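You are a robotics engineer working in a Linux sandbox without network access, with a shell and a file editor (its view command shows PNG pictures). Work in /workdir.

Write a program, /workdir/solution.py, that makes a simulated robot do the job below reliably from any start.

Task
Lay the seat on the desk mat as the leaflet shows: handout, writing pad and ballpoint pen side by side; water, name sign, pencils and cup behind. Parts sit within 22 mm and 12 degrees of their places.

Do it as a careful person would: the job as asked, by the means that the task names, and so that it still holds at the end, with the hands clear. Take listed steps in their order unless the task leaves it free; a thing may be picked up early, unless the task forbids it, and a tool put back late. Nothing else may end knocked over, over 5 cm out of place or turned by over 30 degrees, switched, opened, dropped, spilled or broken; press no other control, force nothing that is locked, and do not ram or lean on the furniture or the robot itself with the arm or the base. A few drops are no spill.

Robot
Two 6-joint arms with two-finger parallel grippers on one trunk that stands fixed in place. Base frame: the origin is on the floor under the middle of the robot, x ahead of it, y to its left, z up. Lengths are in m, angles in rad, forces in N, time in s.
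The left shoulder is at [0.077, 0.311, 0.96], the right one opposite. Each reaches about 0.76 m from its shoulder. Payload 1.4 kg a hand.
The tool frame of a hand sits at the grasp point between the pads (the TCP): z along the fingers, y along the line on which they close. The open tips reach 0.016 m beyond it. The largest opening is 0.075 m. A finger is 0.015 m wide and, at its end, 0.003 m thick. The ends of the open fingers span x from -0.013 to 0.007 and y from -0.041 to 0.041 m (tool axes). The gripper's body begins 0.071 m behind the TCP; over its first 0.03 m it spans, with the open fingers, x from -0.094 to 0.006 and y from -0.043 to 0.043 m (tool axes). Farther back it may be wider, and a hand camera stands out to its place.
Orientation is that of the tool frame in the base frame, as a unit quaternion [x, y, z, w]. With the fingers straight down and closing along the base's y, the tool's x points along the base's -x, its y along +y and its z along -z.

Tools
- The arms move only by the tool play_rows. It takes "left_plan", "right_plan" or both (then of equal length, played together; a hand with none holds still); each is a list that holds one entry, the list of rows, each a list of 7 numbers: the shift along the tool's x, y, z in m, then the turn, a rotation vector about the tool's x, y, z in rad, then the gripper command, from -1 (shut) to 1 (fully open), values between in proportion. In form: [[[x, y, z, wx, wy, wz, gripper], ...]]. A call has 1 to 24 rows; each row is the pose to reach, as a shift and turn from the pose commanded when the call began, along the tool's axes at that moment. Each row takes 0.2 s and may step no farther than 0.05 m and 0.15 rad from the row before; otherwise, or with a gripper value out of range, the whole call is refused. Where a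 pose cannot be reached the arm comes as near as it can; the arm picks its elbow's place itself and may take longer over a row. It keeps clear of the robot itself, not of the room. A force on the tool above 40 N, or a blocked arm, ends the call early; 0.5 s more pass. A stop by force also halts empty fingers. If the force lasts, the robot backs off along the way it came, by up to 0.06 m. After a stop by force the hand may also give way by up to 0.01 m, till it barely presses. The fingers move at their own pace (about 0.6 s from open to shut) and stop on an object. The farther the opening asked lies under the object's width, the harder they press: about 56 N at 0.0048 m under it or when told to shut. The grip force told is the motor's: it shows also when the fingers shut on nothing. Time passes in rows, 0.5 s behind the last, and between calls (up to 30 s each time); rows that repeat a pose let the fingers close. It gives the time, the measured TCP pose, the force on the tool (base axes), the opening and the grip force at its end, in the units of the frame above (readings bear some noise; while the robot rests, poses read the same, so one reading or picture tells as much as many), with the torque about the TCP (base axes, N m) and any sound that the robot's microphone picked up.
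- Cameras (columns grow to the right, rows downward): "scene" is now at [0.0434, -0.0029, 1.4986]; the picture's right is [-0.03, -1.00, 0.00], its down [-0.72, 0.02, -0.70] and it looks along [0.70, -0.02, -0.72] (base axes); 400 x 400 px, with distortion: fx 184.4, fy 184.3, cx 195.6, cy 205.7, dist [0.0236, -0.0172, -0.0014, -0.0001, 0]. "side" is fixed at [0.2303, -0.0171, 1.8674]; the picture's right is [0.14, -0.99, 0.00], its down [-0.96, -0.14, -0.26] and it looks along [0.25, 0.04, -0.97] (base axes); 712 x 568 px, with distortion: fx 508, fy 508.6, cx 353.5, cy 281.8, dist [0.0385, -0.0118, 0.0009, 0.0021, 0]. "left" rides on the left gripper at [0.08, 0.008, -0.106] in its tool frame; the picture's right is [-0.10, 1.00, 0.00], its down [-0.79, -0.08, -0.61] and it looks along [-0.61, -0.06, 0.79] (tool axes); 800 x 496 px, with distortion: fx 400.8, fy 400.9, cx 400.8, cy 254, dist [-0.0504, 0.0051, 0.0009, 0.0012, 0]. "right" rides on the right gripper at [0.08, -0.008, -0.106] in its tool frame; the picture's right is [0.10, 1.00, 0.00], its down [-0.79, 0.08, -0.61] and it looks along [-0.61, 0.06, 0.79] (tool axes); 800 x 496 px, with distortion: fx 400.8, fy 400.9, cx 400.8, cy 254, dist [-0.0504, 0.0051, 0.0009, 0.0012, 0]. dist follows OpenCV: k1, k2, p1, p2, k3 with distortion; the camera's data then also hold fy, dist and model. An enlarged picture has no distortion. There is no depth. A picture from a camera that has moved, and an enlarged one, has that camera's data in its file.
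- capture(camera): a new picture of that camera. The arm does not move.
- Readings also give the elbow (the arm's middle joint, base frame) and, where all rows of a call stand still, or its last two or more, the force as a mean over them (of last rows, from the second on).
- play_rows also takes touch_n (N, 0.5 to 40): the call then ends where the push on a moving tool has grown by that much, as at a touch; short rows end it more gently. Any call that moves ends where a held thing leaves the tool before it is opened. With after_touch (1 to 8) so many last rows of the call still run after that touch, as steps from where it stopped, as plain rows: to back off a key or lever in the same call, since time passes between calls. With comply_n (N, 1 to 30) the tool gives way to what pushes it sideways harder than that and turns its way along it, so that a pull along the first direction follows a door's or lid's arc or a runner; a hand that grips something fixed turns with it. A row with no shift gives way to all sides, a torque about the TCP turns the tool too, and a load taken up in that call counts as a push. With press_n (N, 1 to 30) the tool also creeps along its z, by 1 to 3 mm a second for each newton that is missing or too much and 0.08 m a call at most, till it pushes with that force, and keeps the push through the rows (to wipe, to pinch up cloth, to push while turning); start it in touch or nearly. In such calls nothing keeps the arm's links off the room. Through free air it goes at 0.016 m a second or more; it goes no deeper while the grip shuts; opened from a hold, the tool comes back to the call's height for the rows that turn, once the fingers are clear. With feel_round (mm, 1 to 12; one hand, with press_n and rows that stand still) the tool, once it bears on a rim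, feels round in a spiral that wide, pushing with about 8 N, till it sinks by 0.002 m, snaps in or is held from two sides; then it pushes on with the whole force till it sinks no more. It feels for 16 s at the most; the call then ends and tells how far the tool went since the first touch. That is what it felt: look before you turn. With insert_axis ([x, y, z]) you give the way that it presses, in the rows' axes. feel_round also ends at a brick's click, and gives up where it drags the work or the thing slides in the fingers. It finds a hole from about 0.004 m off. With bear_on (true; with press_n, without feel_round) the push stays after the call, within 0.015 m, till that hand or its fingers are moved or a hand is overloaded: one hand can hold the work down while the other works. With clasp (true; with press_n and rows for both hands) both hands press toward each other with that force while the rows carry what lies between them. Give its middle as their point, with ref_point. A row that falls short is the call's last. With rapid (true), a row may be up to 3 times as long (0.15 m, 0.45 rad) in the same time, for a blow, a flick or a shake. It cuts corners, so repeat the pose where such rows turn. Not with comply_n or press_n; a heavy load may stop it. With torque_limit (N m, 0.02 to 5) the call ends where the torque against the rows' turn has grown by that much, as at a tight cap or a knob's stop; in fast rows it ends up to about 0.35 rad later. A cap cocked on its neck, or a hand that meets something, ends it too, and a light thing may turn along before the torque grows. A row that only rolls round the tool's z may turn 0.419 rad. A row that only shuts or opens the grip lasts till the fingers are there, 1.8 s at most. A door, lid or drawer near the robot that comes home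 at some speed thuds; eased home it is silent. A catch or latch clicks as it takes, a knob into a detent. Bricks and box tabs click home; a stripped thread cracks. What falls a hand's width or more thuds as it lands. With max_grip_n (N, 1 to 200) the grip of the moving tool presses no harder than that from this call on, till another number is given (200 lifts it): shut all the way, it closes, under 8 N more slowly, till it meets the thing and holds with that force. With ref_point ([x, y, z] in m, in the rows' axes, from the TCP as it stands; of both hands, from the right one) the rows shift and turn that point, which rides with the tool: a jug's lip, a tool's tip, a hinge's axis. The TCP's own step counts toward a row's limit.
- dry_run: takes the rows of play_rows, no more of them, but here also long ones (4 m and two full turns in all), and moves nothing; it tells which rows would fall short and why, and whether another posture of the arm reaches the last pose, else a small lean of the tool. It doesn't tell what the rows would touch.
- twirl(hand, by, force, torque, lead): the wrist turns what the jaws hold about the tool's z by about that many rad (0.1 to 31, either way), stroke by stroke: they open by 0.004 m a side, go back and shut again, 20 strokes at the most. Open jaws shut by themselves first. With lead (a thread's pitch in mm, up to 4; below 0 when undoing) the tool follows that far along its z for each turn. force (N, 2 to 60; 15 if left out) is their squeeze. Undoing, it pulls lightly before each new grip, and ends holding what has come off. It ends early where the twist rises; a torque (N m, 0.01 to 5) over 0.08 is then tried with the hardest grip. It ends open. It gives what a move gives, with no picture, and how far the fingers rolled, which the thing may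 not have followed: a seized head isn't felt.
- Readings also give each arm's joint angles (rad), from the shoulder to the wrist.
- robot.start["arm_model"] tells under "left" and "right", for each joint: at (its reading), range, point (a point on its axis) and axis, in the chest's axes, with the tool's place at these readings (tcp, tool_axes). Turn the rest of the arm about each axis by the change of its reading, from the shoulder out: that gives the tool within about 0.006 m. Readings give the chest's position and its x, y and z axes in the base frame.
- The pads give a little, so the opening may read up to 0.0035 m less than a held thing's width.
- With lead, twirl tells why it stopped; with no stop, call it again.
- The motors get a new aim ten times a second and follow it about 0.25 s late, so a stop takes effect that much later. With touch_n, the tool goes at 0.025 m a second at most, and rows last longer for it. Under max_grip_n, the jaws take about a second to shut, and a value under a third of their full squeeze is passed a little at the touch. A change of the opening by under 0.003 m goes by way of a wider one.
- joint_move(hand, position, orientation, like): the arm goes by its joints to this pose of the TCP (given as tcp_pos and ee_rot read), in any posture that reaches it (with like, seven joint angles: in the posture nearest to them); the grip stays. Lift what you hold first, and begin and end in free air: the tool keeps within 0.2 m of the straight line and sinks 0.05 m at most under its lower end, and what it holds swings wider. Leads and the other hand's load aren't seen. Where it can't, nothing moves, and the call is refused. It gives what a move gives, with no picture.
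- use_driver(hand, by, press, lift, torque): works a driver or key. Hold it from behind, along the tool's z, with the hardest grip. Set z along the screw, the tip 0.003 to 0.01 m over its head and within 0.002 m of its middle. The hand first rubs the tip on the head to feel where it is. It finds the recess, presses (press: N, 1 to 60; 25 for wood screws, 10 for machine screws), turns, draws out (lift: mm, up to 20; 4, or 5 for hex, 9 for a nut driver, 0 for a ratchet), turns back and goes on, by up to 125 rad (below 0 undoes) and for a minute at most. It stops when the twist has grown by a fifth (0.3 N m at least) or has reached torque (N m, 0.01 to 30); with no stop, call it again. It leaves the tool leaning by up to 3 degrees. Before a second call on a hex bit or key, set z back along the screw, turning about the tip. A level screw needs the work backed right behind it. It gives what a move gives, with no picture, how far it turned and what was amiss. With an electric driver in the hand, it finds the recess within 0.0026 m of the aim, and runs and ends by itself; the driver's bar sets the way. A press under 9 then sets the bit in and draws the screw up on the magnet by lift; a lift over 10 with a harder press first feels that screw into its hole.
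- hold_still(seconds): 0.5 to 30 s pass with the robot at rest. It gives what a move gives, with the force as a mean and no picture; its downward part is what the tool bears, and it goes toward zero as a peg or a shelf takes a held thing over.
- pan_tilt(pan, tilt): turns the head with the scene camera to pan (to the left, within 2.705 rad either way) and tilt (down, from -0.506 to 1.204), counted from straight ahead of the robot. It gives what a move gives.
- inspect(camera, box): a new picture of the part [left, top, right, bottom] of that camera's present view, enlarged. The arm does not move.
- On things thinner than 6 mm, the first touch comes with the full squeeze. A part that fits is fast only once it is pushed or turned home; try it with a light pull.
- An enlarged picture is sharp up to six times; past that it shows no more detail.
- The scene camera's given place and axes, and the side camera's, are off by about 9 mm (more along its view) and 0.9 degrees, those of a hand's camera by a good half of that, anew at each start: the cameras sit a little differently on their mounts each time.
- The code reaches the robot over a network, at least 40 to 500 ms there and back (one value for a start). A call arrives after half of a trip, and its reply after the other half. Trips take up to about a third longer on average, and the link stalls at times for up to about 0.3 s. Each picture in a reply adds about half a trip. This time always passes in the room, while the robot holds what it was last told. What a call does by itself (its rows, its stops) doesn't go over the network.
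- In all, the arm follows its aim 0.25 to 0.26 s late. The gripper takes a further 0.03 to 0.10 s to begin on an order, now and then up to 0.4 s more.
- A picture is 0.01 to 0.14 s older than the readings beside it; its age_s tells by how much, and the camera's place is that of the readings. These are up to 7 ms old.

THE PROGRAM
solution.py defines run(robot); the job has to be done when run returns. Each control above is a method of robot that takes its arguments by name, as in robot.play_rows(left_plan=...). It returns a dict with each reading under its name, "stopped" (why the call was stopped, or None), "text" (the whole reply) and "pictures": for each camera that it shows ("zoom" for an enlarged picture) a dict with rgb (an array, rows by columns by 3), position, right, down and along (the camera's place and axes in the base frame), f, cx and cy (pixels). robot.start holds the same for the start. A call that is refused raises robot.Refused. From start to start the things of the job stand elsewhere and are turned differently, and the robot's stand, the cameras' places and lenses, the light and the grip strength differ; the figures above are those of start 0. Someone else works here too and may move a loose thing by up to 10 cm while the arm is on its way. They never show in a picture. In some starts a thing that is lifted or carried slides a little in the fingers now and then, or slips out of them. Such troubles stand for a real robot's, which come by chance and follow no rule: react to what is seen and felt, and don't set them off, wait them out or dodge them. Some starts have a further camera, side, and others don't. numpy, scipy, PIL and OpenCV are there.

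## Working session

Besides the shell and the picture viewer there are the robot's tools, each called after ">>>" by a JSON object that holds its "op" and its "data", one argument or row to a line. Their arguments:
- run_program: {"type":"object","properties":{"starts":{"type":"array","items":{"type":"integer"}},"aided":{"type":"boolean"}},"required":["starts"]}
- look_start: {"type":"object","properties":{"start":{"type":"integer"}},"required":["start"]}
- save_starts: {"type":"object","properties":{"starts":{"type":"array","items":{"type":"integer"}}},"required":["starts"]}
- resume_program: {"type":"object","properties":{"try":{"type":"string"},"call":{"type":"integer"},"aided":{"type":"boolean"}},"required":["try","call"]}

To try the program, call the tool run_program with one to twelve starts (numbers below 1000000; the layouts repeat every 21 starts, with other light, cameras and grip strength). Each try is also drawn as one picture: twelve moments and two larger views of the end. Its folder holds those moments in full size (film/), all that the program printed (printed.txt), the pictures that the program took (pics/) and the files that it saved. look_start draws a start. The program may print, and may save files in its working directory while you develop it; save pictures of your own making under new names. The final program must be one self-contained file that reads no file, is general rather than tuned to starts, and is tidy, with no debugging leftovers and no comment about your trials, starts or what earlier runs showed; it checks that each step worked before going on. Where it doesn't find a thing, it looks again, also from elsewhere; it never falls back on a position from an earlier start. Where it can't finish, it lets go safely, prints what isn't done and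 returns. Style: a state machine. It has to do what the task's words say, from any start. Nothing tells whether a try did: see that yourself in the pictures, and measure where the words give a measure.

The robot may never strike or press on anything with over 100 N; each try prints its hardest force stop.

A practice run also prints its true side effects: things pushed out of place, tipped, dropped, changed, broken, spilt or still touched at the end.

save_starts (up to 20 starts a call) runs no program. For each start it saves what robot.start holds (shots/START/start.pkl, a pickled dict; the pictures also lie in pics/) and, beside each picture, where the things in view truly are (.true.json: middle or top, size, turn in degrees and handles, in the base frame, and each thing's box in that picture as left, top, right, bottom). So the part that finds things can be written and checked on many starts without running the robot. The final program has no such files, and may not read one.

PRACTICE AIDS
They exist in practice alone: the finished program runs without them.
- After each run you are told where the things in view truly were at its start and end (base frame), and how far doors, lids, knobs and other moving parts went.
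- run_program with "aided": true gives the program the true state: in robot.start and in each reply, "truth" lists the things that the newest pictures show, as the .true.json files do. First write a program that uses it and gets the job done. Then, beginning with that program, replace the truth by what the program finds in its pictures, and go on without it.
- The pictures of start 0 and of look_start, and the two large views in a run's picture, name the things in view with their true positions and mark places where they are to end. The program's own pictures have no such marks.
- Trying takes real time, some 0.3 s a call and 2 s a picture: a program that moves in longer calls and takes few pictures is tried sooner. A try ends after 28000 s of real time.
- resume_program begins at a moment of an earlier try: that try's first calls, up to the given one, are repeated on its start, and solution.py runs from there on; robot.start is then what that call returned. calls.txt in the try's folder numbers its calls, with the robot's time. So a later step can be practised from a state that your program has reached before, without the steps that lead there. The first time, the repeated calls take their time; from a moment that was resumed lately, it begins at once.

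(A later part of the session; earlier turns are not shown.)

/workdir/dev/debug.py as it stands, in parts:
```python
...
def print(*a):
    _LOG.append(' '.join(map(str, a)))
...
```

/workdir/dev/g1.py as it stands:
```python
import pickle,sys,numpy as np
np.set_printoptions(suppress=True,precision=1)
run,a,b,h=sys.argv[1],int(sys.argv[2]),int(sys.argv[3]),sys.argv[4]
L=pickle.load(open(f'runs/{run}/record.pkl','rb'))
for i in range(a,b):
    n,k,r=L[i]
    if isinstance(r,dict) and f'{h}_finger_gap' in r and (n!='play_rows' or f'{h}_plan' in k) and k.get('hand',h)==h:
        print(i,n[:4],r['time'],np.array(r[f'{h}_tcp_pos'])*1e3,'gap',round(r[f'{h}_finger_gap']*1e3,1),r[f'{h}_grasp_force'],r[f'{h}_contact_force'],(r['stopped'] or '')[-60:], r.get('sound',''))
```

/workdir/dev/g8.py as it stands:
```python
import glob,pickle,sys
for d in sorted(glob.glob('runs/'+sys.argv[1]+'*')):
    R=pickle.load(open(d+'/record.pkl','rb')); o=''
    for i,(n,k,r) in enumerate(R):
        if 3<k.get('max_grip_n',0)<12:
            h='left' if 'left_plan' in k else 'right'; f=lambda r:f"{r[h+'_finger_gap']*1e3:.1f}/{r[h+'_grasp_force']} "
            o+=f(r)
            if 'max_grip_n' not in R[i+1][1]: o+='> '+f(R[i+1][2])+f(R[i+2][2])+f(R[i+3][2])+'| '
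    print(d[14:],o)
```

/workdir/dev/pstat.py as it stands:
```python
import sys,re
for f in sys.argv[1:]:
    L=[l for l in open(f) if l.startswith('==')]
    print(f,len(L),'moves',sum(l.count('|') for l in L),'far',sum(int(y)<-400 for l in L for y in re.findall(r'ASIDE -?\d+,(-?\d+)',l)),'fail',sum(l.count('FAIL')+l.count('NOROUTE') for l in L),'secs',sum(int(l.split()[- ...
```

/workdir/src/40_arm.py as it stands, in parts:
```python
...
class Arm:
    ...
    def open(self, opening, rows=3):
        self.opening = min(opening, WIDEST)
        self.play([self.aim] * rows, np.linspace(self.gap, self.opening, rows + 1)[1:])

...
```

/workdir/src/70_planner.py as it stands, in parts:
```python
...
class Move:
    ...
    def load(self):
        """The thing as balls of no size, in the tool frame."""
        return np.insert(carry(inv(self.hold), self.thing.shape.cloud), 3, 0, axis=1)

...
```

>>> {"op": "run_program", "data": {
  "starts": [165,166,168,169,170,171,172,173,174,175,176,177]
}}

```text
start 165: the program ran to its end; ended at 836 s after 587 calls; force stops 0; side effects: none; picture: runs/023_start165/film.png
truly, at the start (base frame, m): handout booklet middle [0.461, -0.259, 0.832], turned 89.0 degrees; blank writing pad middle [0.455, -0.303, 0.832], turned 91.0 degrees; ballpoint pen middle [0.602, 0.387, 0.77], turned 90.0 degrees; sign foot middle [0.611, 0.181, 0.764], turned -159.0 degrees; name plate middle [0.449, -0.348, 0.798], turned -8.0 degrees; sealed water bottle middle [0.594, -0.093, 0.82], turned -121.0 degrees; pencil block middle [0.541, -0.164, 0.77], turned -169.0 degrees; pencil middle [0.35, -0.395, 0.831], turned -98.0 degrees; pencil middle [0.386, -0.4, 0.831], turned -98.0 degrees; cup holder middle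 [0.492, 0.157, 0.771], turned 78.0 degrees; guest cup middle [0.398, 0.344, 0.793], turned -90.0 degrees; paper sorter middle [0.451, -0.338, 0.771], turned -98.0 degrees; serving board middle [0.523, 0.345, 0.758], turned -90.0 degrees
truly, at the end (base frame, m): handout booklet middle [0.467, 0.137, 0.755], turned -91.0 degrees; blank writing pad middle [0.467, -0.032, 0.756], turned -90.0 degrees; ballpoint pen middle [0.463, -0.14, 0.76], turned 94.0 degrees; sign foot middle [0.617, 0.085, 0.764], turned 94.0 degrees; name plate middle [0.617, 0.093, 0.801], turned 95.0 degrees; sealed water bottle middle [0.618, 0.197, 0.82], turned -107.0 degrees; pencil block middle [0.618, -0.044, 0.77], turned 91.0 degrees; pencil middle [0.617, -0.03, 0.832], turned 0.0 degrees; pencil middle [0.619, -0.058, 0.832], turned -58.0 degrees; cup holder middle [0.625, -0.135, 0.771], turned -93.0 degrees; guest cup middle [0.624, -0.121, 0.795], turned -125.0 degrees
truly, parts that move: head chair seat turns from 0 (shut) to 90 (open) degrees: 0 at the start, 0 to 0 on the way, 0 at the end
0 setbacks; The seat is laid.

start 166: the program ran to its end; ended at 829 s after 568 calls; force stops 0; side effects: none; picture: runs/023_start166/film.png
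truly, at the start (base frame, m): handout booklet middle [0.398, -0.285, 0.832], turned 96.0 degrees; blank writing pad middle [0.398, -0.33, 0.832], turned 99.0 degrees; ballpoint pen middle [0.522, 0.351, 0.77], turned 98.0 degrees; sign foot middle [0.371, 0.086, 0.764], turned -19.0 degrees; name plate middle [0.398, -0.375, 0.798], turned 0.0 degrees; sealed water bottle middle [0.47, -0.517, 0.817], turned -163.0 degrees; pencil block middle [0.613, -0.214, 0.77], turned 156.0 degrees; pencil middle [0.306, -0.435, 0.831], turned -90.0 degrees; pencil middle [0.342, -0.435, 0.831], turned -90.0 degrees; cup holder middle [0.514, 0.18, 0.771], turned 97.0 degrees; guest cup middle [0.364, 0.301, 0.793], turned -17.0 degrees; serving board middle [0.449, 0.299, 0.758], turned -82.0 degrees; paper sorter middle [0.398, -0.365, 0.771], turned -90.0 degrees
truly, at the end (base frame, m): handout booklet middle [0.417, 0.088, 0.755], turned -90.0 degrees; blank writing pad middle [0.417, -0.086, 0.756], turned -90.0 degrees; ballpoint pen middle [0.414, -0.202, 0.76], turned 89.0 degrees; sign foot middle [0.566, 0.03, 0.764], turned 88.0 degrees; name plate middle [0.563, 0.031, 0.801], turned 88.0 degrees; sealed water bottle middle [0.568, 0.146, 0.82], turned -117.0 degrees; pencil block middle [0.577, -0.093, 0.77], turned -92.0 degrees; pencil middle [0.577, -0.079, 0.832], turned -150.0 degrees; pencil middle [0.576, -0.106, 0.832], turned 12.0 degrees; cup holder middle [0.573, -0.184, 0.771], turned -89.0 degrees; guest cup middle [0.571, -0.171, 0.795], turned -32.0 degrees; paper sorter middle [0.397, -0.365, 0.771], turned -90.0 degrees
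truly, parts that move: head chair seat turns from 0 (shut) to 90 (open) degrees: 0 at the start, 0 to 0 on the way, 0 at the end
0 setbacks; The seat is laid.

start 168: the program ran to its end; ended at 955 s after 627 calls; force stops 0; side effects: none; picture: runs/023_start168/film.png
truly, at the start (base frame, m): handout booklet middle [0.514, -0.186, 0.832], turned 94.0 degrees; blank writing pad middle [0.512, -0.231, 0.832], turned 97.0 degrees; ballpoint pen middle [0.642, 0.435, 0.77], turned 93.0 degrees; sign foot middle [0.564, 0.235, 0.764], turned 90.0 degrees; name plate middle [0.511, -0.276, 0.798], turned -2.0 degrees; sealed water bottle middle [0.511, -0.446, 0.817], turned 98.0 degrees; pencil block middle [0.5, -0.063, 0.77], turned -33.0 degrees; pencil middle [0.416, -0.333, 0.831], turned -92.0 degrees; pencil middle [0.452, -0.334, 0.831], turned -92.0 degrees; cup holder middle [0.477, 0.127, 0.771], turned 113.0 degrees; guest cup middle [0.389, 0.383, 0.792], turned -102.0 degrees; paper sorter middle [0.511, -0.266, 0.771], turned -92.0 degrees; serving board middle [0.565, 0.389, 0.758], turned -87.0 degrees
truly, at the end (base frame, m): handout booklet middle [0.518, 0.19, 0.755], turned -90.0 degrees; blank writing pad middle [0.518, 0.013, 0.756], turned -91.0 degrees; ballpoint pen middle [0.516, -0.098, 0.76], turned 90.0 degrees; sign foot middle [0.677, 0.134, 0.764], turned 90.0 degrees; name plate middle [0.674, 0.138, 0.801], turned 90.0 degrees; sealed water bottle middle [0.665, 0.253, 0.82], turned 158.0 degrees; pencil block middle [0.669, 0.006, 0.77], turned -90.0 degrees; pencil middle [0.673, -0.006, 0.832], turned -14.0 degrees; pencil middle [0.67, 0.019, 0.832], turned -46.0 degrees; cup holder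 middle [0.665, -0.088, 0.771], turned -88.0 degrees; guest cup middle [0.664, -0.077, 0.795], turned 175.0 degrees
truly, parts that move: head chair seat turns from 0 (shut) to 90 (open) degrees: 0 at the start, 0 to 0 on the way, 0 at the end
0 setbacks; The seat is laid.

start 169: the program ran to its end; ended at 1038 s after 598 calls; force stops 0; side effects: none; picture: runs/023_start169/film.png
truly, at the start (base frame, m): handout booklet middle [0.386, -0.246, 0.832], turned 102.0 degrees; blank writing pad middle [0.39, -0.291, 0.832], turned 104.0 degrees; ballpoint pen middle [0.553, 0.38, 0.77], turned 92.0 degrees; sign foot middle [0.51, 0.249, 0.763], turned -177.0 degrees; name plate middle [0.395, -0.336, 0.798], turned 6.0 degrees; sealed water bottle middle [0.564, -0.115, 0.82], turned -5.0 degrees; pencil block middle [0.457, -0.119, 0.77], turned -91.0 degrees; pencil middle [0.309, -0.405, 0.831], turned -84.0 degrees; pencil middle [0.345, -0.401, 0.831], turned -84.0 degrees; cup holder middle [0.502, 0.164, 0.771], turned -86.0 degrees; guest cup middle [0.298, 0.354, 0.792], turned 169.0 degrees; paper sorter middle [0.394, -0.326, 0.771], turned -84.0 degrees; serving board middle [0.475, 0.337, 0.758], turned -88.0 degrees; desk mat middle [0.455, 0.025, 0.751], turned -90.0 degrees
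truly, at the end (base frame, m): handout booklet middle [0.416, 0.139, 0.755], turned -90.0 degrees; blank writing pad middle [0.416, -0.035, 0.756], turned -90.0 degrees; ballpoint pen middle [0.411, -0.15, 0.76], turned 90.0 degrees; sign foot middle [0.566, 0.08, 0.764], turned 84.0 degrees; name plate middle [0.563, 0.079, 0.801], turned 84.0 degrees; sealed water bottle middle [0.57, 0.201, 0.82], turned 26.0 degrees; pencil block middle [0.574, -0.045, 0.77], turned 91.0 degrees; pencil middle [0.573, -0.031, 0.832], turned -89.0 degrees; pencil middle [0.574, -0.059, 0.832], turned 60.0 degrees; cup holder middle [0.575, -0.137, 0.771], turned -92.0 degrees; guest cup middle [0.574, -0.122, 0.795], turned 107.0 degrees; paper sorter middle [0.393, -0.326, 0.771], turned -85.0 degrees
truly, parts that move: head chair seat turns from 0 (shut) to 90 (open) degrees: 0 at the start, 0 to 0 on the way, 0 at the end
1 setbacks; The seat is laid.

start 170: the program ran to its end; ended at 904 s after 597 calls; force stops 0; side effects: none; picture: runs/023_start170/film.png
truly, at the start (base frame, m): handout booklet middle [0.501, -0.286, 0.832], turned 90.0 degrees; blank writing pad middle [0.496, -0.331, 0.832], turned 93.0 degrees; ballpoint pen middle [0.636, 0.334, 0.77], turned 96.0 degrees; sign foot middle [0.52, 0.037, 0.764], turned 95.0 degrees; name plate middle [0.492, -0.376, 0.798], turned -6.0 degrees; sealed water bottle middle [0.703, -0.262, 0.818], turned -118.0 degrees; pencil block middle [0.384, -0.164, 0.769], turned 107.0 degrees; pencil middle [0.394, -0.425, 0.831], turned -96.0 degrees; pencil middle [0.429, -0.429, 0.831], turned -96.0 degrees; cup holder middle [0.618, 0.014, 0.771], turned 114.0 degrees; guest cup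 middle [0.416, 0.293, 0.793], turned 130.0 degrees; paper sorter middle [0.493, -0.366, 0.771], turned -96.0 degrees; serving board middle [0.561, 0.285, 0.758], turned -84.0 degrees
truly, at the end (base frame, m): handout booklet middle [0.519, 0.091, 0.755], turned -90.0 degrees; blank writing pad middle [0.519, -0.083, 0.756], turned -90.0 degrees; ballpoint pen middle [0.517, -0.196, 0.76], turned 90.0 degrees; sign foot middle [0.679, 0.032, 0.764], turned 90.0 degrees; name plate middle [0.682, 0.041, 0.801], turned 90.0 degrees; sealed water bottle middle [0.675, 0.15, 0.82], turned -73.0 degrees; pencil block middle [0.668, -0.092, 0.77], turned 90.0 degrees; pencil middle [0.671, -0.103, 0.832], turned -29.0 degrees; pencil middle [0.669, -0.078, 0.832], turned -60.0 degrees; cup holder middle [0.668, -0.192, 0.771], turned -88.0 degrees; guest cup middle [0.668, -0.177, 0.795], turned 88.0 degrees
truly, parts that move: head chair seat turns from 0 (shut) to 90 (open) degrees: 0 at the start, 0 to 0 on the way, 0 at the end
0 setbacks; The seat is laid.

start 171: the program ran to its end; ended at 924 s after 607 calls; force stops 0; side effects: none; picture: runs/023_start171/film.png
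truly, at the start (base frame, m): handout booklet middle [0.462, -0.238, 0.832], turned 98.0 degrees; blank writing pad middle [0.463, -0.283, 0.832], turned 100.0 degrees; ballpoint pen middle [0.582, 0.38, 0.77], turned 86.0 degrees; sign foot middle [0.486, 0.034, 0.764], turned -77.0 degrees; name plate middle [0.464, -0.328, 0.798], turned 1.0 degrees; sealed water bottle middle [0.663, -0.143, 0.82], turned -173.0 degrees; pencil block middle [0.346, -0.146, 0.77], turned -157.0 degrees; pencil middle [0.373, -0.39, 0.831], turned -89.0 degrees; pencil middle [0.409, -0.389, 0.831], turned -89.0 degrees; cup holder middle [0.671, 0.054, 0.771], turned -127.0 degrees; guest cup middle [0.389, 0.38, 0.793], turned -166.0 degrees; desk mat middle [0.505, 0.025, 0.751], turned -90.0 degrees; paper sorter middle [0.464, -0.318, 0.771], turned -89.0 degrees; serving board middle [0.5, 0.345, 0.758], turned -94.0 degrees
truly, at the end (base frame, m): handout booklet middle [0.468, 0.138, 0.755], turned -90.0 degrees; blank writing pad middle [0.467, -0.031, 0.756], turned -90.0 degrees; ballpoint pen middle [0.462, -0.15, 0.76], turned 90.0 degrees; sign foot middle [0.614, 0.083, 0.764], turned -86.0 degrees; name plate middle [0.611, 0.083, 0.801], turned 94.0 degrees; sealed water bottle middle [0.625, 0.201, 0.82], turned -143.0 degrees; pencil block middle [0.618, -0.049, 0.77], turned 91.0 degrees; pencil middle [0.617, -0.034, 0.832], turned 2.0 degrees; pencil middle [0.617, -0.062, 0.832], turned -44.0 degrees; cup holder middle [0.624, -0.137, 0.771], turned -92.0 degrees; guest cup middle [0.624, -0.124, 0.795], turned 160.0 degrees
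truly, parts that move: head chair seat turns from 0 (shut) to 90 (open) degrees: 0 at the start, 0 to 0 on the way, 0 at the end
3 setbacks; The seat is laid.

start 172: the program ran to its end; ended at 811 s after 503 calls; force stops 0; side effects: none; picture: runs/023_start172/film.png
truly, at the start (base frame, m): handout booklet middle [0.34, -0.328, 0.832], turned 87.0 degrees; blank writing pad middle [0.337, -0.375, 0.832], turned 96.0 degrees; ballpoint pen middle [0.491, 0.269, 0.77], turned 91.0 degrees; sign foot middle [0.457, 0.325, 0.761], turned -11.0 degrees; name plate middle [0.335, -0.42, 0.798], turned -3.0 degrees; sealed water bottle middle [0.506, -0.324, 0.818], turned -15.0 degrees; pencil block middle [0.341, -0.579, 0.767], turned 25.0 degrees; pencil middle [0.24, -0.475, 0.831], turned -93.0 degrees; pencil middle [0.276, -0.477, 0.831], turned -93.0 degrees; cup holder middle [0.55, -0.009, 0.771], turned 97.0 degrees; guest cup middle [0.328, 0.233, 0.793], turned 171.0 degrees; paper sorter middle [0.336, -0.41, 0.771], turned -93.0 degrees; serving board middle [0.412, 0.227, 0.758], turned -89.0 degrees; desk mat middle [0.405, -0.075, 0.751], turned -90.0 degrees
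truly, at the end (base frame, m): handout booklet middle [0.366, 0.038, 0.755], turned -91.0 degrees; blank writing pad middle [0.365, -0.136, 0.756], turned -90.0 degrees; ballpoint pen middle [0.366, -0.248, 0.76], turned 90.0 degrees; sign foot middle [0.525, -0.02, 0.764], turned -90.0 degrees; name plate middle [0.525, -0.02, 0.801], turned 90.0 degrees; sealed water bottle middle [0.52, 0.097, 0.82], turned 30.0 degrees; pencil block middle [0.525, -0.145, 0.77], turned -90.0 degrees; pencil middle [0.524, -0.159, 0.832], turned -90.0 degrees; pencil middle [0.525, -0.13, 0.832], turned -120.0 degrees; cup holder middle [0.522, -0.238, 0.771], turned -92.0 degrees; guest cup middle [0.523, -0.224, 0.795], turned -177.0 degrees; paper sorter middle [0.335, -0.41, 0.771], turned -93.0 degrees
truly, parts that move: head chair seat turns from 0 (shut) to 90 (open) degrees: 0 at the start, 0 to 0 on the way, 0 at the end
1 setbacks; The seat is laid.

start 173: the program ran to its end; ended at 941 s after 580 calls; force stops 0; side effects: none; picture: runs/023_start173/film.png
truly, at the start (base frame, m): handout booklet middle [0.434, -0.262, 0.832], turned 99.0 degrees; blank writing pad middle [0.436, -0.307, 0.832], turned 101.0 degrees; ballpoint pen middle [0.59, 0.388, 0.77], turned 91.0 degrees; sign foot middle [0.478, -0.001, 0.764], turned -74.0 degrees; name plate middle [0.437, -0.352, 0.798], turned 2.0 degrees; sealed water bottle middle [0.58, -0.331, 0.818], turned 103.0 degrees; pencil block middle [0.528, -0.158, 0.77], turned 82.0 degrees; pencil middle [0.348, -0.415, 0.831], turned -88.0 degrees; pencil middle [0.384, -0.414, 0.831], turned -88.0 degrees; cup holder middle [0.642, 0.201, 0.771], turned -28.0 degrees; guest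 cup middle [0.42, 0.332, 0.793], turned -146.0 degrees; paper sorter middle [0.437, -0.342, 0.771], turned -88.0 degrees; serving board middle [0.511, 0.347, 0.758], turned -89.0 degrees
truly, at the end (base frame, m): handout booklet middle [0.469, 0.138, 0.755], turned -90.0 degrees; blank writing pad middle [0.47, -0.036, 0.756], turned -90.0 degrees; ballpoint pen middle [0.451, -0.145, 0.76], turned 85.0 degrees; sign foot middle [0.626, 0.082, 0.764], turned -90.0 degrees; name plate middle [0.626, 0.088, 0.801], turned 90.0 degrees; sealed water bottle middle [0.619, 0.193, 0.82], turned 107.0 degrees; pencil block middle [0.614, -0.047, 0.77], turned 90.0 degrees; pencil middle [0.613, -0.06, 0.832], turned 46.0 degrees; pencil middle [0.614, -0.033, 0.832], turned 31.0 degrees; cup holder middle [0.625, -0.136, 0.771], turned -90.0 degrees; guest cup middle [0.624, -0.121, 0.795], turned -176.0 degrees; paper sorter middle [0.437, -0.342, 0.771], turned -88.0 degrees
truly, parts that move: head chair seat turns from 0 (shut) to 90 (open) degrees: 0 at the start, 0 to 0 on the way, 0 at the end
0 setbacks; The seat is laid.

start 174: the program ran to its end; ended at 1040 s after 636 calls; force stops 0; side effects: none; picture: runs/023_start174/film.png
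truly, at the start (base frame, m): handout booklet middle [0.441, -0.262, 0.832], turned 103.0 degrees; blank writing pad middle [0.446, -0.307, 0.832], turned 105.0 degrees; ballpoint pen middle [0.566, 0.367, 0.77], turned 90.0 degrees; sign foot middle [0.424, 0.035, 0.764], turned 99.0 degrees; name plate middle [0.451, -0.352, 0.798], turned 6.0 degrees; sealed water bottle middle [0.416, -0.164, 0.82], turned 92.0 degrees; pencil block middle [0.598, -0.089, 0.77], turned -37.0 degrees; pencil middle [0.366, -0.422, 0.831], turned -84.0 degrees; pencil middle [0.402, -0.418, 0.831], turned -84.0 degrees; cup holder middle [0.532, 0.046, 0.771], turned 30.0 degrees; guest cup middle [0.384, 0.328, 0.793], turned -105.0 degrees; paper sorter middle [0.45, -0.342, 0.771], turned -84.0 degrees; desk mat middle [0.505, 0.025, 0.751], turned -90.0 degrees; serving board middle [0.486, 0.326, 0.758], turned -90.0 degrees
truly, at the end (base frame, m): handout booklet middle [0.469, 0.139, 0.755], turned -91.0 degrees; blank writing pad middle [0.468, -0.037, 0.756], turned -90.0 degrees; ballpoint pen middle [0.463, -0.151, 0.76], turned 90.0 degrees; sign foot middle [0.628, 0.083, 0.764], turned 90.0 degrees; name plate middle [0.628, 0.088, 0.801], turned 90.0 degrees; sealed water bottle middle [0.619, 0.193, 0.82], turned 123.0 degrees; pencil block middle [0.618, -0.049, 0.77], turned -89.0 degrees; pencil middle [0.618, -0.063, 0.832], turned -89.0 degrees; pencil middle [0.618, -0.036, 0.832], turned -45.0 degrees; cup holder middle [0.624, -0.137, 0.771], turned -92.0 degrees; guest cup middle [0.623, -0.123, 0.795], turned -132.0 degrees
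truly, parts that move: head chair seat turns from 0 (shut) to 90 (open) degrees: 0 at the start, 0 to 0 on the way, 0 at the end
0 setbacks; The seat is laid.

start 175: the program ran to its end; ended at 1061 s after 623 calls; force stops 0; side effects: none; picture: runs/023_start175/film.png
truly, at the start (base frame, m): handout booklet middle [0.387, -0.186, 0.832], turned 99.0 degrees; blank writing pad middle [0.386, -0.231, 0.832], turned 98.0 degrees; ballpoint pen middle [0.534, 0.421, 0.77], turned 90.0 degrees; sign foot middle [0.57, 0.327, 0.766], turned 81.0 degrees; name plate middle [0.385, -0.276, 0.798], turned -1.0 degrees; sealed water bottle middle [0.548, -0.461, 0.776], turned -151.0 degrees; pencil block middle [0.652, -0.146, 0.767], turned 158.0 degrees; pencil middle [0.292, -0.335, 0.831], turned -91.0 degrees; pencil middle [0.328, -0.335, 0.831], turned -91.0 degrees; cup holder middle [0.487, 0.15, 0.771], turned 126.0 degrees; guest cup middle [0.313, 0.398, 0.793], turned -86.0 degrees; desk mat middle [0.455, 0.075, 0.751], turned -90.0 degrees; paper sorter middle [0.385, -0.266, 0.771], turned -91.0 degrees; serving board middle [0.455, 0.38, 0.758], turned -90.0 degrees
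truly, at the end (base frame, m): handout booklet middle [0.417, 0.19, 0.755], turned -90.0 degrees; blank writing pad middle [0.417, 0.015, 0.756], turned -90.0 degrees; ballpoint pen middle [0.418, -0.099, 0.76], turned 90.0 degrees; sign foot middle [0.574, 0.129, 0.764], turned -90.0 degrees; name plate middle [0.573, 0.129, 0.801], turned 90.0 degrees; sealed water bottle middle [0.569, 0.25, 0.82], turned -109.0 degrees; pencil block middle [0.576, 0.004, 0.77], turned -90.0 degrees; pencil middle [0.576, -0.01, 0.832], turned -45.0 degrees; pencil middle [0.575, 0.015, 0.832], turned -91.0 degrees; cup holder middle [0.572, -0.088, 0.771], turned -90.0 degrees; guest cup middle [0.574, -0.075, 0.795], turned -41.0 degrees; serving board middle [0.455, 0.38, 0.758], turned -90.0 degrees; paper sorter middle [0.385, -0.265, 0.771], turned -91.0 degrees
truly, parts that move: head chair seat turns from 0 (shut) to 90 (open) degrees: 0 at the start, 0 to 0 on the way, 0 at the end
1 setbacks; The seat is laid.

start 176: the program ran to its end; ended at 1102 s after 569 calls; force stops 0; side effects: none; picture: runs/023_start176/film.png
truly, at the start (base frame, m): handout booklet middle [0.397, -0.132, 0.832], turned 151.0 degrees; blank writing pad middle [0.398, -0.177, 0.832], turned 105.0 degrees; ballpoint pen middle [0.522, 0.484, 0.77], turned 90.0 degrees; sign foot middle [0.536, 0.122, 0.764], turned 55.0 degrees; name plate middle [0.4, -0.222, 0.798], turned 2.0 degrees; sealed water bottle middle [0.37, -0.489, 0.817], turned 64.0 degrees; pencil block middle [0.383, -0.339, 0.771], turned 86.0 degrees; pencil middle [0.31, -0.285, 0.831], turned -88.0 degrees; pencil middle [0.346, -0.284, 0.831], turned -88.0 degrees; cup holder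 middle [0.428, 0.256, 0.771], turned 20.0 degrees; guest cup middle [0.308, 0.462, 0.793], turned -43.0 degrees; serving board middle [0.442, 0.443, 0.758], turned -90.0 degrees; paper sorter middle [0.4, -0.212, 0.771], turned -88.0 degrees; desk mat middle [0.455, 0.125, 0.751], turned -90.0 degrees
truly, at the end (base frame, m): handout booklet middle [0.417, 0.237, 0.755], turned -90.0 degrees; blank writing pad middle [0.419, 0.064, 0.756], turned -90.0 degrees; ballpoint pen middle [0.417, -0.047, 0.76], turned 90.0 degrees; sign foot middle [0.573, 0.181, 0.764], turned -90.0 degrees; name plate middle [0.573, 0.181, 0.801], turned 90.0 degrees; sealed water bottle middle [0.568, 0.302, 0.82], turned 154.0 degrees; pencil block middle [0.569, 0.052, 0.77], turned -90.0 degrees; pencil middle [0.573, 0.042, 0.832], turned -44.0 degrees; pencil middle [0.57, 0.07, 0.832], turned -81.0 degrees; cup holder middle [0.575, -0.037, 0.771], turned -91.0 degrees; guest cup middle [0.575, -0.025, 0.795], turned -115.0 degrees; serving board middle [0.442, 0.443, 0.758], turned -90.0 degrees
truly, parts that move: head chair seat turns from 0 (shut) to 90 (open) degrees: 0 at the start, 0 to 0 on the way, 0 at the end
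0 setbacks; The seat is laid.

start 177: the program ran to its end; ended at 1064 s after 574 calls; force stops 0; side effects: none; picture: runs/023_start177/film.png
truly, at the start (base frame, m): handout booklet middle [0.494, -0.332, 0.832], turned 91.0 degrees; blank writing pad middle [0.489, -0.376, 0.832], turned 93.0 degrees; ballpoint pen middle [0.654, 0.281, 0.77], turned 88.0 degrees; sign foot middle [0.726, 0.173, 0.766], turned 61.0 degrees; name plate middle [0.485, -0.421, 0.798], turned -6.0 degrees; sealed water bottle middle [0.619, -0.245, 0.82], turned -107.0 degrees; pencil block middle [0.449, -0.244, 0.77], turned 18.0 degrees; pencil middle [0.387, -0.472, 0.831], turned -96.0 degrees; pencil middle [0.423, -0.475, 0.831], turned -96.0 degrees; cup holder middle [0.541, 0.044, 0.771], turned -45.0 degrees; guest cup middle [0.449, 0.247, 0.793], turned -92.0 degrees; paper sorter middle [0.486, -0.411, 0.771], turned -96.0 degrees; serving board middle [0.574, 0.243, 0.758], turned -92.0 degrees
truly, at the end (base frame, m): handout booklet middle [0.518, 0.039, 0.755], turned -90.0 degrees; blank writing pad middle [0.518, -0.13, 0.756], turned -90.0 degrees; ballpoint pen middle [0.512, -0.247, 0.76], turned 90.0 degrees; sign foot middle [0.675, -0.018, 0.764], turned -90.0 degrees; name plate middle [0.675, -0.013, 0.801], turned 90.0 degrees; sealed water bottle middle [0.666, 0.093, 0.82], turned -77.0 degrees; pencil block middle [0.669, -0.147, 0.77], turned -89.0 degrees; pencil middle [0.669, -0.133, 0.832], turned -15.0 degrees; pencil middle [0.672, -0.158, 0.832], turned -28.0 degrees; cup holder middle [0.663, -0.243, 0.771], turned -89.0 degrees; guest cup middle [0.663, -0.228, 0.795], turned -153.0 degrees; paper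 sorter middle [0.486, -0.411, 0.771], turned -96.0 degrees
truly, parts that move: head chair seat turns from 0 (shut) to 90 (open) degrees: 0 at the start, 0 to 0 on the way, 0 at the end
0 setbacks; The seat is laid.
```

```bash
cd /workdir && for s in 169 171 172 175; do echo == $s; grep -B4 -E "^[A-Z_]+:" runs/023_start$s/log.txt | cut -c1-170 | grep -v lag; done; python dev/g8.py 023 | cut -c1-200; python dev/pstat.py /tmp/pall8.txt | tail -5
```

```text
== 169
#369 t651 choose  off [-1. -4. -0.] False
#369 t651 pick pencil block right h-29t45>h90t45 PLACE [ 107. -124.    3.]>[120. -70.   3.]
  #372 sight BLOCK 59/71/100 -4 1 0 0 0 0
  #372 sight BLOCK 61/74/100 -4 0 3 0 0 0
PICK: the pencil block is no longer where it was
== 171
#173 t270 choose  off [ 3.  1. -0.] False
#173 t270 pick cup left h15t20>h-15t20 ASIDE [-116.  356.    5.]>[ 27. 150.   7.]
  #176 sight CUP 79/66/92 2 -2 0 0 0 0
  #176 sight CUP 97/68/100 2 2 -7 0 0 0
PICK: the left arm was stopped: stopped in row 1 (left hand): the held thing left the tool; the commanded pose is now the measured one
--
#522 t793 choose  off [ 3.  1. -0.] False
#522 t793 pick cup right h45t45>h43t45 PLACE [-54. 120.   7.]>[ 120. -149.    6.]
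  #525 sight CUP 74/75/91 0 1 0 0 0 0
  #525 sight CUP 98/76/91 0 3 -4 0 0 0
PICK: the right arm was stopped: stopped in row 5 (right hand): the held thing left the tool; the commanded pose is now the measured one
--
#546 t826 pick cup right h45t45>h43t45 PLACE [-54. 120.   7.]>[ 120. -149.    6.]
  #549 sight CUP 72/74/91 0 1 0 0 0 0
  #549 sight CUP 97/76/91 1 3 -5 0 0 0
#554 t846 carry gap 61.2
CARRY: the right arm was stopped: stopped in row 8 (right hand): the held thing left the tool; the commanded pose is now the measured one
== 172
#453 t728 choose  off [ 0.  2. -0.] False
#453 t728 pick cup right h60t35>h59t35 PLACE [-76. 307.   5.]>[ 118. -148.    6.]
  #457 sight CUP 86/80/98 1 3 0 0 0 0
  #457 sight CUP 98/79/98 1 4 -3 0 0 0
PICK: the right arm was stopped: stopped in row 2 (right hand): the held thing left the tool; the commanded pose is now the measured one
== 175
  #347 sight BOTTLE 79/84/71 -2 4 0 0 0 0
  #347 sight BOTTLE 79/84/71 -2 4 -2 0 0 0
#352 t605 carry gap 28.6
  #357 fit_held BOTTLE 96/68/73 6 0 -2 0 -26 0
CARRY: the bottle has turned in the fingers
165 62.6/3.9 61.6/1.8 62.0/2.4 > 61.4/1.8 61.4/1.7 61.4/1.9 | 
166 62.8/2.3 59.4/2.8 59.4/3.6 > 59.4/3.3 59.4/3.8 59.4/3.6 | 62.7/1.7 59.1/3.6 59.1/4.0 > 59.0/3.9 59.1/3.5 59.0/3.8 | 
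168 61.8/2.2 61.8/2.3 > 61.8/2.5 61.8/2.4 61.8/2.1 | 
169 62.0/1.8 59.3/3.8 59.3/4.1 > 59.2/4.2 59.2/3.9 59.3/3.8 | 
170 62.2/2.0 58.8/4.2 58.8/4.1 > 58.8/3.3 58.8/4.2 58.8/3.3 | 
171 59.8/12.8 61.5/0.1 > 59.0/2.8 59.0/3.1 59.0/2.9 | 60.6/3.4 60.4/2.5 > 57.5/0.1 57.5/0.0 57.5/0.1 | 60.9/2.2 61.2/2.8 > 61.2/1.9 57.7/0.1 57.7/0.0 | 62.7/9.5 58.1/12.0 58.8/3.6 > 58.8/4.1 58.8/4.2 
172 62.7/2.4 58.0/4.7 > 58.0/4.6 58.0/4.7 58.0/4.9 | 
173 61.9/2.0 58.6/4.1 58.6/4.0 > 58.7/3.8 58.7/3.7 58.5/3.7 | 
174 60.1/3.1 59.9/2.4 > 59.9/2.5 59.9/2.7 59.9/2.9 | 61.8/2.7 58.5/4.3 58.5/4.7 > 58.6/4.1 58.6/4.4 58.6/4.0 | 
175 62.9/3.2 58.3/4.2 58.4/4.6 > 58.4/4.3 58.4/4.5 58.4/4.3 | 
176 63.0/2.2 58.3/4.3 58.4/4.4 > 58.4/4.5 58.4/4.2 58.4/4.2 | 
177 62.6/1.8 59.1/3.3 59.1/3.1 > 59.1/3.2 59.1/3.1 59.1/3.1 | 
/tmp/pall8.txt 20 moves 303 far 24 fail 0 secs 3100
```

```bash
cd /workdir && python dev/g1.py 023_start171 176 186 left | cut -c1-200; python dev/g1.py 023_start171 525 534 right | cut -c1-200;  sed -n '/^#522/,$p' runs/023_start171/log.txt | grep -v lag | cut -c1-150; python dev/g1.py 023_start172 457 464 right | cut -c1-200
```

```text
176 play 283.2 [388.8 380.2 841.8] gap 75.2 0.1 [0.1, -0.9, 1.1]  
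177 play 284.9 [392.4 381.2 823.1] gap 75.2 0.1 [-2.4, -0.3, 1.1]  
178 play 286.6 [392.6 381.4 822.6] gap 59.8 12.8 [0.7, -0.4, 0.0]  
179 play 287.5 [392.5 381.2 822.6] gap 61.5 0.1 [1.0, -0.1, 0.0] ng left the tool; the commanded pose is now the measured one 
180 hold 288.7 [392.6 381.  822.7] gap 59.0 2.8 [0.1, 0.7, 0.9]  
181 hold 289.9 [392.6 381.  822.7] gap 59.0 3.1 [0.5, -0.3, 0.9]  
182 play 291.9 [390.5 381.9 871.7] gap 59.0 2.9 [0.6, -0.8, -1.9]  
183 join 292.9 [391.1 381.4 872.4] gap 59.0 2.9 [3.9, 1.7, -0.7]  
525 play 807.6 [447.6 138.  841.2] gap 72.2 0.0 [-6.9, -6.0, 0.5]  
526 play 809.3 [453.8 143.7 825.8] gap 72.2 0.0 [-6.9, -7.3, 1.2]  
527 play 810.7 [454.1 144.2 826.4] gap 60.6 3.4 [-2.6, -1.6, 0.3]  
528 play 811.8 [453.9 144.4 826.3] gap 60.4 2.5 [0.5, -0.5, 1.1]  
529 play 814.2 [454.3 143.5 854. ] gap 57.5 0.1 [0.9, 2.7, 0.0] ng left the tool; the commanded pose is now the measured one 
530 hold 815.4 [454.3 143.5 854. ] gap 57.5 0.0 [2.1, 2.4, 0.3]  
531 hold 816.6 [454.2 143.5 854. ] gap 57.5 0.1 [1.5, 1.5, 0.0]  
533 play 819.6 [454.  142.3 903.9] gap 57.5 0.0 [-1.2, -0.6, -2.2]  
#522 t793 choose  off [ 3.  1. -0.] False
#522 t793 pick cup right h45t45>h43t45 PLACE [-54. 120.   7.]>[ 120. -149.    6.]
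  #525 sight CUP 74/75/91 0 1 0 0 0 0
  #525 sight CUP 98/76/91 0 3 -4 0 0 0
PICK: the right arm was stopped: stopped in row 5 (right hand): the held thing left the tool; the commanded pose is now the measured one
#530 t814 recover 
#546 t826 choose  off [-174.  268.    1.] False
#546 t826 pick cup right h45t45>h43t45 PLACE [-54. 120.   7.]>[ 120. -149.    6.]
  #549 sight CUP 72/74/91 0 1 0 0 0 0
  #549 sight CUP 97/76/91 1 3 -5 0 0 0
#554 t846 carry gap 61.2
CARRY: the right arm was stopped: stopped in row 8 (right hand): the held thing left the tool; the commanded pose is now the measured one
#555 t849 recover 
#571 t860 choose  off [-82. 114.   3.] False
#571 t860 pick cup right h29t45>h43t45 PLACE [ 39. -35.   9.]>[ 120. -149.    6.]
  #574 sight CUP 78/79/90 0 1 0 0 0 0
  #574 sight CUP 99/78/90 -1 4 -6 0 0 0
#580 t882 carry gap 58.8
#581 t885 insert 
  #591 sight HOLDER 100/54/21 0 1 0 0 0 0
  #591 sight HOLDER 100/59/22 0 1 -3 0 0 0
  #591 sight HOLDER 87/61/85 0 1 0 0 0 0
  #591 sight HOLDER 85/65/85 0 1 -5 0 0 0
  #591 sight HOLDER 86/59/41 0 4 0 0 0 0
  #591 sight HOLDER 77/63/34 1 4 3 0 0 0
  #591 sight HOLDER 75/68/85 -1 1 0 0 0 0
  #591 sight HOLDER 76/67/85 -1 0 2 0 0 0
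  #591 fit_held CUP 79/76/78 2 -2 2 0 1 0
#608 t921 choose  off [-0. -0.  1.] True
The seat is laid.
457 play 746.0 [314.6 233.8 859.5] gap 75.0 0.1 [-4.6, -8.4, -0.8]  
458 play 747.8 [318.1 240.9 843.9] gap 75.0 0.0 [-1.5, -1.2, 1.6]  
459 play 749.5 [318.2 241.8 843.4] gap 62.7 2.4 [3.1, 6.5, 2.6]  
460 play 751.1 [318.7 241.7 843.9] gap 58.0 4.7 [-0.8, 0.4, 0.6] ng left the tool; the commanded pose is now the measured one 
461 hold 752.3 [318.7 241.7 843.8] gap 58.0 4.6 [-0.6, 0.0, 0.7]  
462 hold 753.5 [318.7 241.7 843.8] gap 58.0 4.7 [0.1, -0.4, 0.0]  
```

```bash
cd /workdir && cat dev/raw.py dev/g8.py; sed -n 1,60p dev/lib.py | grep -n "^def"
```

```text
"""raw pictures by call number: raw.py run n1 n2 ..."""
import sys,glob,os,cv2,numpy as np
d='/workdir/runs/'+sys.argv[1]
fs=[f for f in sorted(glob.glob(d+'/pics/*.png'),key=lambda f:int(os.path.basename(f).split('_')[0])) if not os.path.basename(f).startswith('000')]
calls=[int(l.split()[0]) for l in open(d+'/calls.txt') if l.split()[-1] in('capture','inspect')]
W=int(os.environ.get('W',500)); H=W*5//8; ims=[]
for n in map(int,sys.argv[2:]):
    k=max(i for i,c in enumerate(calls) if c<=n); im=cv2.imread(fs[k]); s=min(W/im.shape[1],H/im.shape[0]); im=cv2.resize(im,None,fx=s,fy=s,interpolation=cv2.INTER_AREA)[:H,:W]
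    o=np.zeros((H,W,3),'u1'); o[:im.shape[0],:im.shape[1]]=((im/255)**.75*255).astype('u1'); cv2.putText(o,f'{calls[k]} {os.path.basename(fs[k])}',(3,14),0,.5,(255,0,255),1); ims.append(o)
n=min(1500//W,len(ims)); ims+=[ims[0]*0]*(-len(ims)%n); cv2.imwrite('/workdir/pics/a.png',np.vstack([np.hstack(ims[i:i+n]) for i in range(0,len(ims),n)]))
import glob,pickle,sys
for d in sorted(glob.glob('runs/'+sys.argv[1]+'*')):
    R=pickle.load(open(d+'/record.pkl','rb')); o=''
    for i,(n,k,r) in enumerate(R):
        if 3<k.get('max_grip_n',0)<12:
            h='left' if 'left_plan' in k else 'right'; f=lambda r:f"{r[h+'_finger_gap']*1e3:.1f}/{r[h+'_grasp_force']} "
            o+=f(r)
            if 'max_grip_n' not in R[i+1][1]: o+='> '+f(R[i+1][2])+f(R[i+2][2])+f(R[i+3][2])+'| '
    print(d[14:],o)
4:def load(f):
6:def show(view,items,size=400,pad=25):
14:def sheet(ims,f='pics/a.png',n=4):
16:def truth(s):
22:def _obj(c,d): o=c.__new__(c); o.__dict__.update(d); return o
24:def fits(run,pat='*'):
30:def world_of(r):
35:def label(im,t): cv2.putText(im,t,(3,14),0,.45,(255,0,255),1,cv2.LINE_AA); return im
36:def whole(view,w=800):
```

```bash
cd /workdir && python dev/g8.py 021 | cut -c1-260; python - <<'E'
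import pickle,glob,numpy as np
for d in sorted(glob.glob('runs/02[03]*')):
    R=pickle.load(open(d+'/record.pkl','rb')); o=''
    for h in ('left','right'):
        e={}
        for i,(n,k,r) in enumerate(R):
            if h+'_plan' in k and isinstance(r,dict) and r[h+'_grasp_force']<.5 and len(k[h+'_plan'][0])>4:
                a=round((k[h+'_plan'][0][-1][6]+1)*37.5); e.setdefault(a,[]).append(r[h+'_finger_gap']*1e3-(k[h+'_plan'][0][-1][6]+1)*37.5)
        o+=' '.join(f'{a}:{np.min(v):.1f}..{np.max(v):.1f}' for a,v in sorted(e.items()) if a in(26,54,56,75))+' | '
    print(d[14:],o)
E
```

```text
157 61.7/2.7 58.5/4.1 58.5/4.4 > 58.5/4.7 71.0/0.0 57.6/0.1 | 58.7/6.7 58.1/3.8 > 58.1/4.8 58.1/5.0 58.1/4.6 | 
158 59.5/3.5 59.5/3.5 > 59.2/2.9 57.9/0.1 57.9/0.0 | 57.8/7.5 58.5/8.5 > 57.7/3.6 57.7/3.1 57.7/3.3 | 
159 62.9/3.7 59.3/3.6 59.3/4.1 > 59.3/4.5 71.3/0.0 58.6/0.0 | 
160 61.8/10.0 60.8/0.0 > 58.7/4.4 58.7/3.8 58.7/3.9 | 58.8/3.3 57.2/1.9 > 57.4/2.4 57.4/2.5 57.4/2.3 | 
144 26:-0.2..-0.2 54:-0.7..-0.1 75:0.1..0.1 | 26:0.1..2.3 56:0.0..0.1 75:-2.0..0.3 | 
145 26:-0.6..-0.6 54:-0.6..-0.3 75:-0.5..0.2 | 26:-0.5..7.1 56:-0.5..-0.5 75:-0.3..0.2 | 
147 26:-0.1..-0.0 54:-0.1..-0.1 56:0.6..0.6 75:-2.2..0.1 | 26:-0.6..-0.0 56:-0.2..-0.2 75:-0.2..0.0 | 
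148 26:0.6..0.6 54:-0.1..-0.1 56:-0.2..-0.2 75:-0.1..0.3 | 26:-0.2..1.6 75:-2.3..0.1 | 
149 26:-0.2..0.1 54:-0.3..-0.1 75:-0.1..0.0 | 26:-0.1..0.8 56:0.4..0.4 75:-0.4..0.1 | 
150 26:-0.5..1.5 54:-0.3..-0.3 56:0.4..0.4 75:-2.5..-0.1 | 26:-0.4..0.7 75:-2.3..0.2 | 
151 26:0.1..0.1 54:-0.1..0.0 75:-0.2..0.0 | 26:-0.0..0.8 56:-0.2..-0.2 75:-0.3..0.2 | 
152 26:-0.4..0.7 54:-0.2..0.0 75:-0.4..0.1 | 26:-0.1..1.0 56:-0.2..-0.2 75:-0.6..0.1 | 
153 26:-0.7..1.1 54:0.1..0.5 75:-0.1..0.1 | 26:0.5..3.9 56:0.5..1.1 75:-0.4..0.2 | 
154 26:-0.4..-0.0 54:0.0..0.0 75:-0.4..0.0 | 26:-0.5..1.4 75:-0.5..0.1 | 
155 26:-0.6..-0.5 54:-0.4..0.1 56:0.5..0.5 75:0.0..0.1 | 26:-0.4..1.2 56:-0.8..-0.8 75:-0.5..0.0 | 
156 26:-0.1..0.3 54:0.5..0.5 75:-0.1..-0.1 | 26:-0.3..0.8 56:-0.3..-0.3 75:-0.7..0.2 | 
165 26:-0.2..0.4 54:0.2..0.2 75:0.0..0.0 | 26:-0.3..0.8 56:-0.6..-0.4 75:-0.4..0.2 | 
166 26:-0.5..0.9 75:-2.5..0.1 | 26:-0.0..0.1 54:0.1..0.5 56:-0.2..-0.2 75:-0.5..0.1 | 
168 26:-0.2..0.6 54:-0.3..0.0 56:0.2..0.2 75:-0.5..0.2 | 26:-0.1..0.6 56:-0.1..-0.1 75:-0.4..0.1 | 
169 26:-0.1..-0.1 54:-0.3..-0.3 56:-0.3..-0.3 75:0.1..0.1 | 26:-0.0..3.9 75:-0.3..0.1 | 
170 26:-0.6..-0.5 54:-0.1..0.0 75:-0.1..0.0 | 26:0.1..0.8 56:0.0..0.0 75:-1.9..0.3 | 
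171 26:-0.6..0.8 54:-0.5..-0.2 75:-0.5..0.2 | 26:-0.2..1.3 56:0.3..0.3 75:-2.8..0.5 | 
172 26:-0.1..-0.1 54:-0.1..0.1 75:-0.5..0.3 | 26:-0.4..0.3 56:-0.4..-0.4 75:-0.4..0.3 | 
173 26:-0.5..0.6 54:-0.3..0.5 75:-2.7..0.0 | 26:0.3..0.5 56:-0.2..-0.2 75:-2.6..0.0 | 
174 26:-0.4..0.1 54:-0.1..-0.1 75:-0.2..0.1 | 26:-0.2..2.1 56:-0.3..0.8 75:-0.7..0.1 | 
175 26:-0.5..-0.1 54:0.6..0.6 56:0.2..0.2 75:-0.3..0.2 | 26:-0.0..0.9 56:0.3..0.3 75:-0.3..0.0 | 
176 26:-0.1..0.3 54:0.1..0.1 56:-0.5..-0.5 75:-0.1..0.1 | 26:-0.1..1.4 56:-0.1..-0.1 75:-2.8..0.3 | 
177 26:-0.3..-0.1 54:0.0..0.0 75:0.0..0.0 | 26:-0.4..3.9 56:0.1..0.1 75:-0.2..0.2 | Traceback (most recent call last):
  File "/workdir/dev/g8.py", line 8, in <module>
    if 'max_grip_n' not in R[i+1][1]: o+='> '+f(R[i+1][2])+f(R[i+2][2])+f(R[i+3][2])+'| '
                                                           ~^^^^^^^^^^^
  File "/workdir/dev/g8.py", line 6, in <lambda>
    h='left' if 'left_plan' in k else 'right'; f=lambda r:f"{r[h+'_finger_gap']*1e3:.1f}/{r[h+'_grasp_force']} "
                                                             ~^^^^^^^^^^^^^^^^^
TypeError: string indices must be integers, not 'str'
```

```bash
cd /workdir && python - <<'E'
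import pickle,glob,numpy as np
for d in sorted(glob.glob('runs/023*'))[:12]:
    R=pickle.load(open(d+'/record.pkl','rb'))
    for h in ('left','right'):
        mg=200; last=None; o=''; prev=0
        for i,(n,k,r) in enumerate(R):
            if h+'_plan' in k and isinstance(r,dict):
                mg=k.get('max_grip_n',mg); a=round((k[h+'_plan'][0][-1][6]+1)*37.5)
                if a==75 and last!=75:
                    nx=[x[2][h+'_finger_gap']*1e3 for x in R[i+1:i+12] if h+'_plan' in x[1]][:1]
                    if r[h+'_finger_gap']<.074: o+=f"#{i} from {prev:.0f} mg{mg:.0f} rows{len(k[h+'_plan'][0])} {r[h+'_finger_gap']*1e3:.1f} {np.round(nx,1)} | "
                    else: o+=f'ok({prev:.0f},{mg:.0f}) '
                last=a; prev=r[h+'_finger_gap']*1e3
        if '#' in o: print(d[14:],h[0],o)
E
```

```text
166 l ok(0,200) ok(0,200) ok(67,15) ok(59,4) ok(0,15) #492 from 67 mg15 rows3 72.5 [72.5] | 
170 r ok(0,200) ok(0,200) ok(67,15) ok(4,35) ok(6,35) ok(40,30) ok(16,40) #534 from 66 mg15 rows3 73.1 [73.1] | ok(59,4) 
171 r ok(0,200) ok(3,35) ok(6,35) ok(40,30) ok(16,40) #509 from 66 mg15 rows3 72.2 [72.2] | ok(58,4) ok(58,4) ok(59,4) 
173 l ok(0,200) ok(12,35) #332 from 66 mg15 rows3 72.3 [72.3] | 
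173 r ok(0,200) ok(4,35) ok(6,35) ok(40,30) ok(16,40) #521 from 67 mg15 rows3 72.4 [72.4] | ok(59,4) 
176 r ok(0,200) ok(0,200) #136 from 67 mg15 rows3 72.2 [72.2] | ok(4,35) ok(6,35) ok(0,25) ok(66,15) 
```

```bash
cd /workdir && cp solution.py /tmp/sol023.py && cat > solution.py <<'E'
def run(robot):
    def g(mm,z=0,n=2,**k):
        r=robot.play_rows(left_plan=[[[0,0,z*(i+1)/n,0,0,0,mm/37.5-1] for i in range(n)]],**k)
        print(f"{mm}:{r['left_finger_gap']*1e3:.1f}/{r['left_grasp_force']}{'!' if r['stopped'] else ''}",end=' ')
    for plan in ([(66,200),(59,200),(59,200)],[(59,200),(59,200)],[(65.5,3.5),(59,200),(59,200)],[(59,9),(59,9),(59,9)],[(59,3.5),(59,3.5),(59,3.5),(59,200)],[(66,200),(59,200),(59,200)]):
        for mm,f in plan: g(mm,max_grip_n=f)
        g(59,-.02,6); g(59,.02,6); g(75); print()
E
```

```text
(no output)
```

>>> {"op": "resume_program", "data": {
  "try": "020_start145",
  "call": 220
}}

```text
start 145: the program ran to its end; ended at 392 s after 36 calls; force stops 0; side effects: none; picture: runs/024_start145/film.png
truly, at the start (base frame, m): handout booklet middle [0.398, -0.285, 0.832], turned 96.0 degrees; blank writing pad middle [0.398, -0.33, 0.832], turned 99.0 degrees; ballpoint pen middle [0.522, 0.351, 0.77], turned 98.0 degrees; sign foot middle [0.371, 0.086, 0.764], turned -19.0 degrees; name plate middle [0.398, -0.375, 0.798], turned 0.0 degrees; sealed water bottle middle [0.47, -0.517, 0.817], turned -163.0 degrees; pencil block middle [0.613, -0.214, 0.77], turned 156.0 degrees; pencil middle [0.306, -0.435, 0.831], turned -90.0 degrees; pencil middle [0.342, -0.435, 0.831], turned -90.0 degrees; cup holder middle [0.514, 0.18, 0.771], turned 97.0 degrees; guest cup middle [0.364, 0.301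, 0.793], turned -17.0 degrees; desk mat middle [0.455, -0.025, 0.751], turned -90.0 degrees; paper sorter middle [0.398, -0.365, 0.771], turned -90.0 degrees; serving board middle [0.449, 0.299, 0.758], turned -82.0 degrees
truly, at the end (base frame, m): handout booklet middle [0.417, 0.088, 0.755], turned -90.0 degrees; blank writing pad middle [0.417, -0.086, 0.756], turned -90.0 degrees; ballpoint pen middle [0.522, 0.351, 0.77], turned 98.0 degrees; sign foot middle [0.475, 0.27, 0.766], turned 15.0 degrees; name plate middle [0.398, -0.375, 0.798], turned 0.0 degrees; sealed water bottle middle [0.47, -0.517, 0.817], turned -163.0 degrees; pencil block middle [0.613, -0.214, 0.77], turned 156.0 degrees; pencil middle [0.306, -0.435, 0.831], turned -90.0 degrees; pencil middle [0.342, -0.435, 0.831], turned -90.0 degrees; cup holder middle [0.399, -0.597, 0.768], turned 2.0 degrees; guest cup middle [0.363, 0.3, 0.793], turned -19.0 degrees; serving board middle [0.449, 0.299, 0.758], turned -82.0 degrees; desk mat middle [0.455, -0.025, 0.751], turned -90.0 degrees; paper sorter middle [0.398, -0.365, 0.771], turned -90.0 degrees
66:66.2/1.2! 59:59.2/4.8! 59:59.2/3.9 59:59.2/3.9 59:59.2/4.0! 75:74.9/0.1 
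59:59.9/3.1 59:59.9/3.7 59:59.9/3.8 59:59.9/3.5 75:74.8/0.0 
65.5:65.2/1.4! 59:59.3/2.4! 59:59.3/2.0 59:59.3/1.5 59:59.5/2.1 75:75.1/0.0 
59:58.8/2.0! 59:58.8/1.8 59:58.8/1.9 59:58.8/2.3 59:58.8/2.0 75:75.2/0.0 
59:59.3/3.9 59:58.9/2.7! 59:58.9/2.7 59:58.9/2.5 59:58.9/2.1 59:58.9/2.8 75:74.7/0.1 
66:65.7/0.0 59:59.1/2.0 59:59.1/2.0 59:59.1/1.9 59:59.1/2.4 75:75.1/0.1
```

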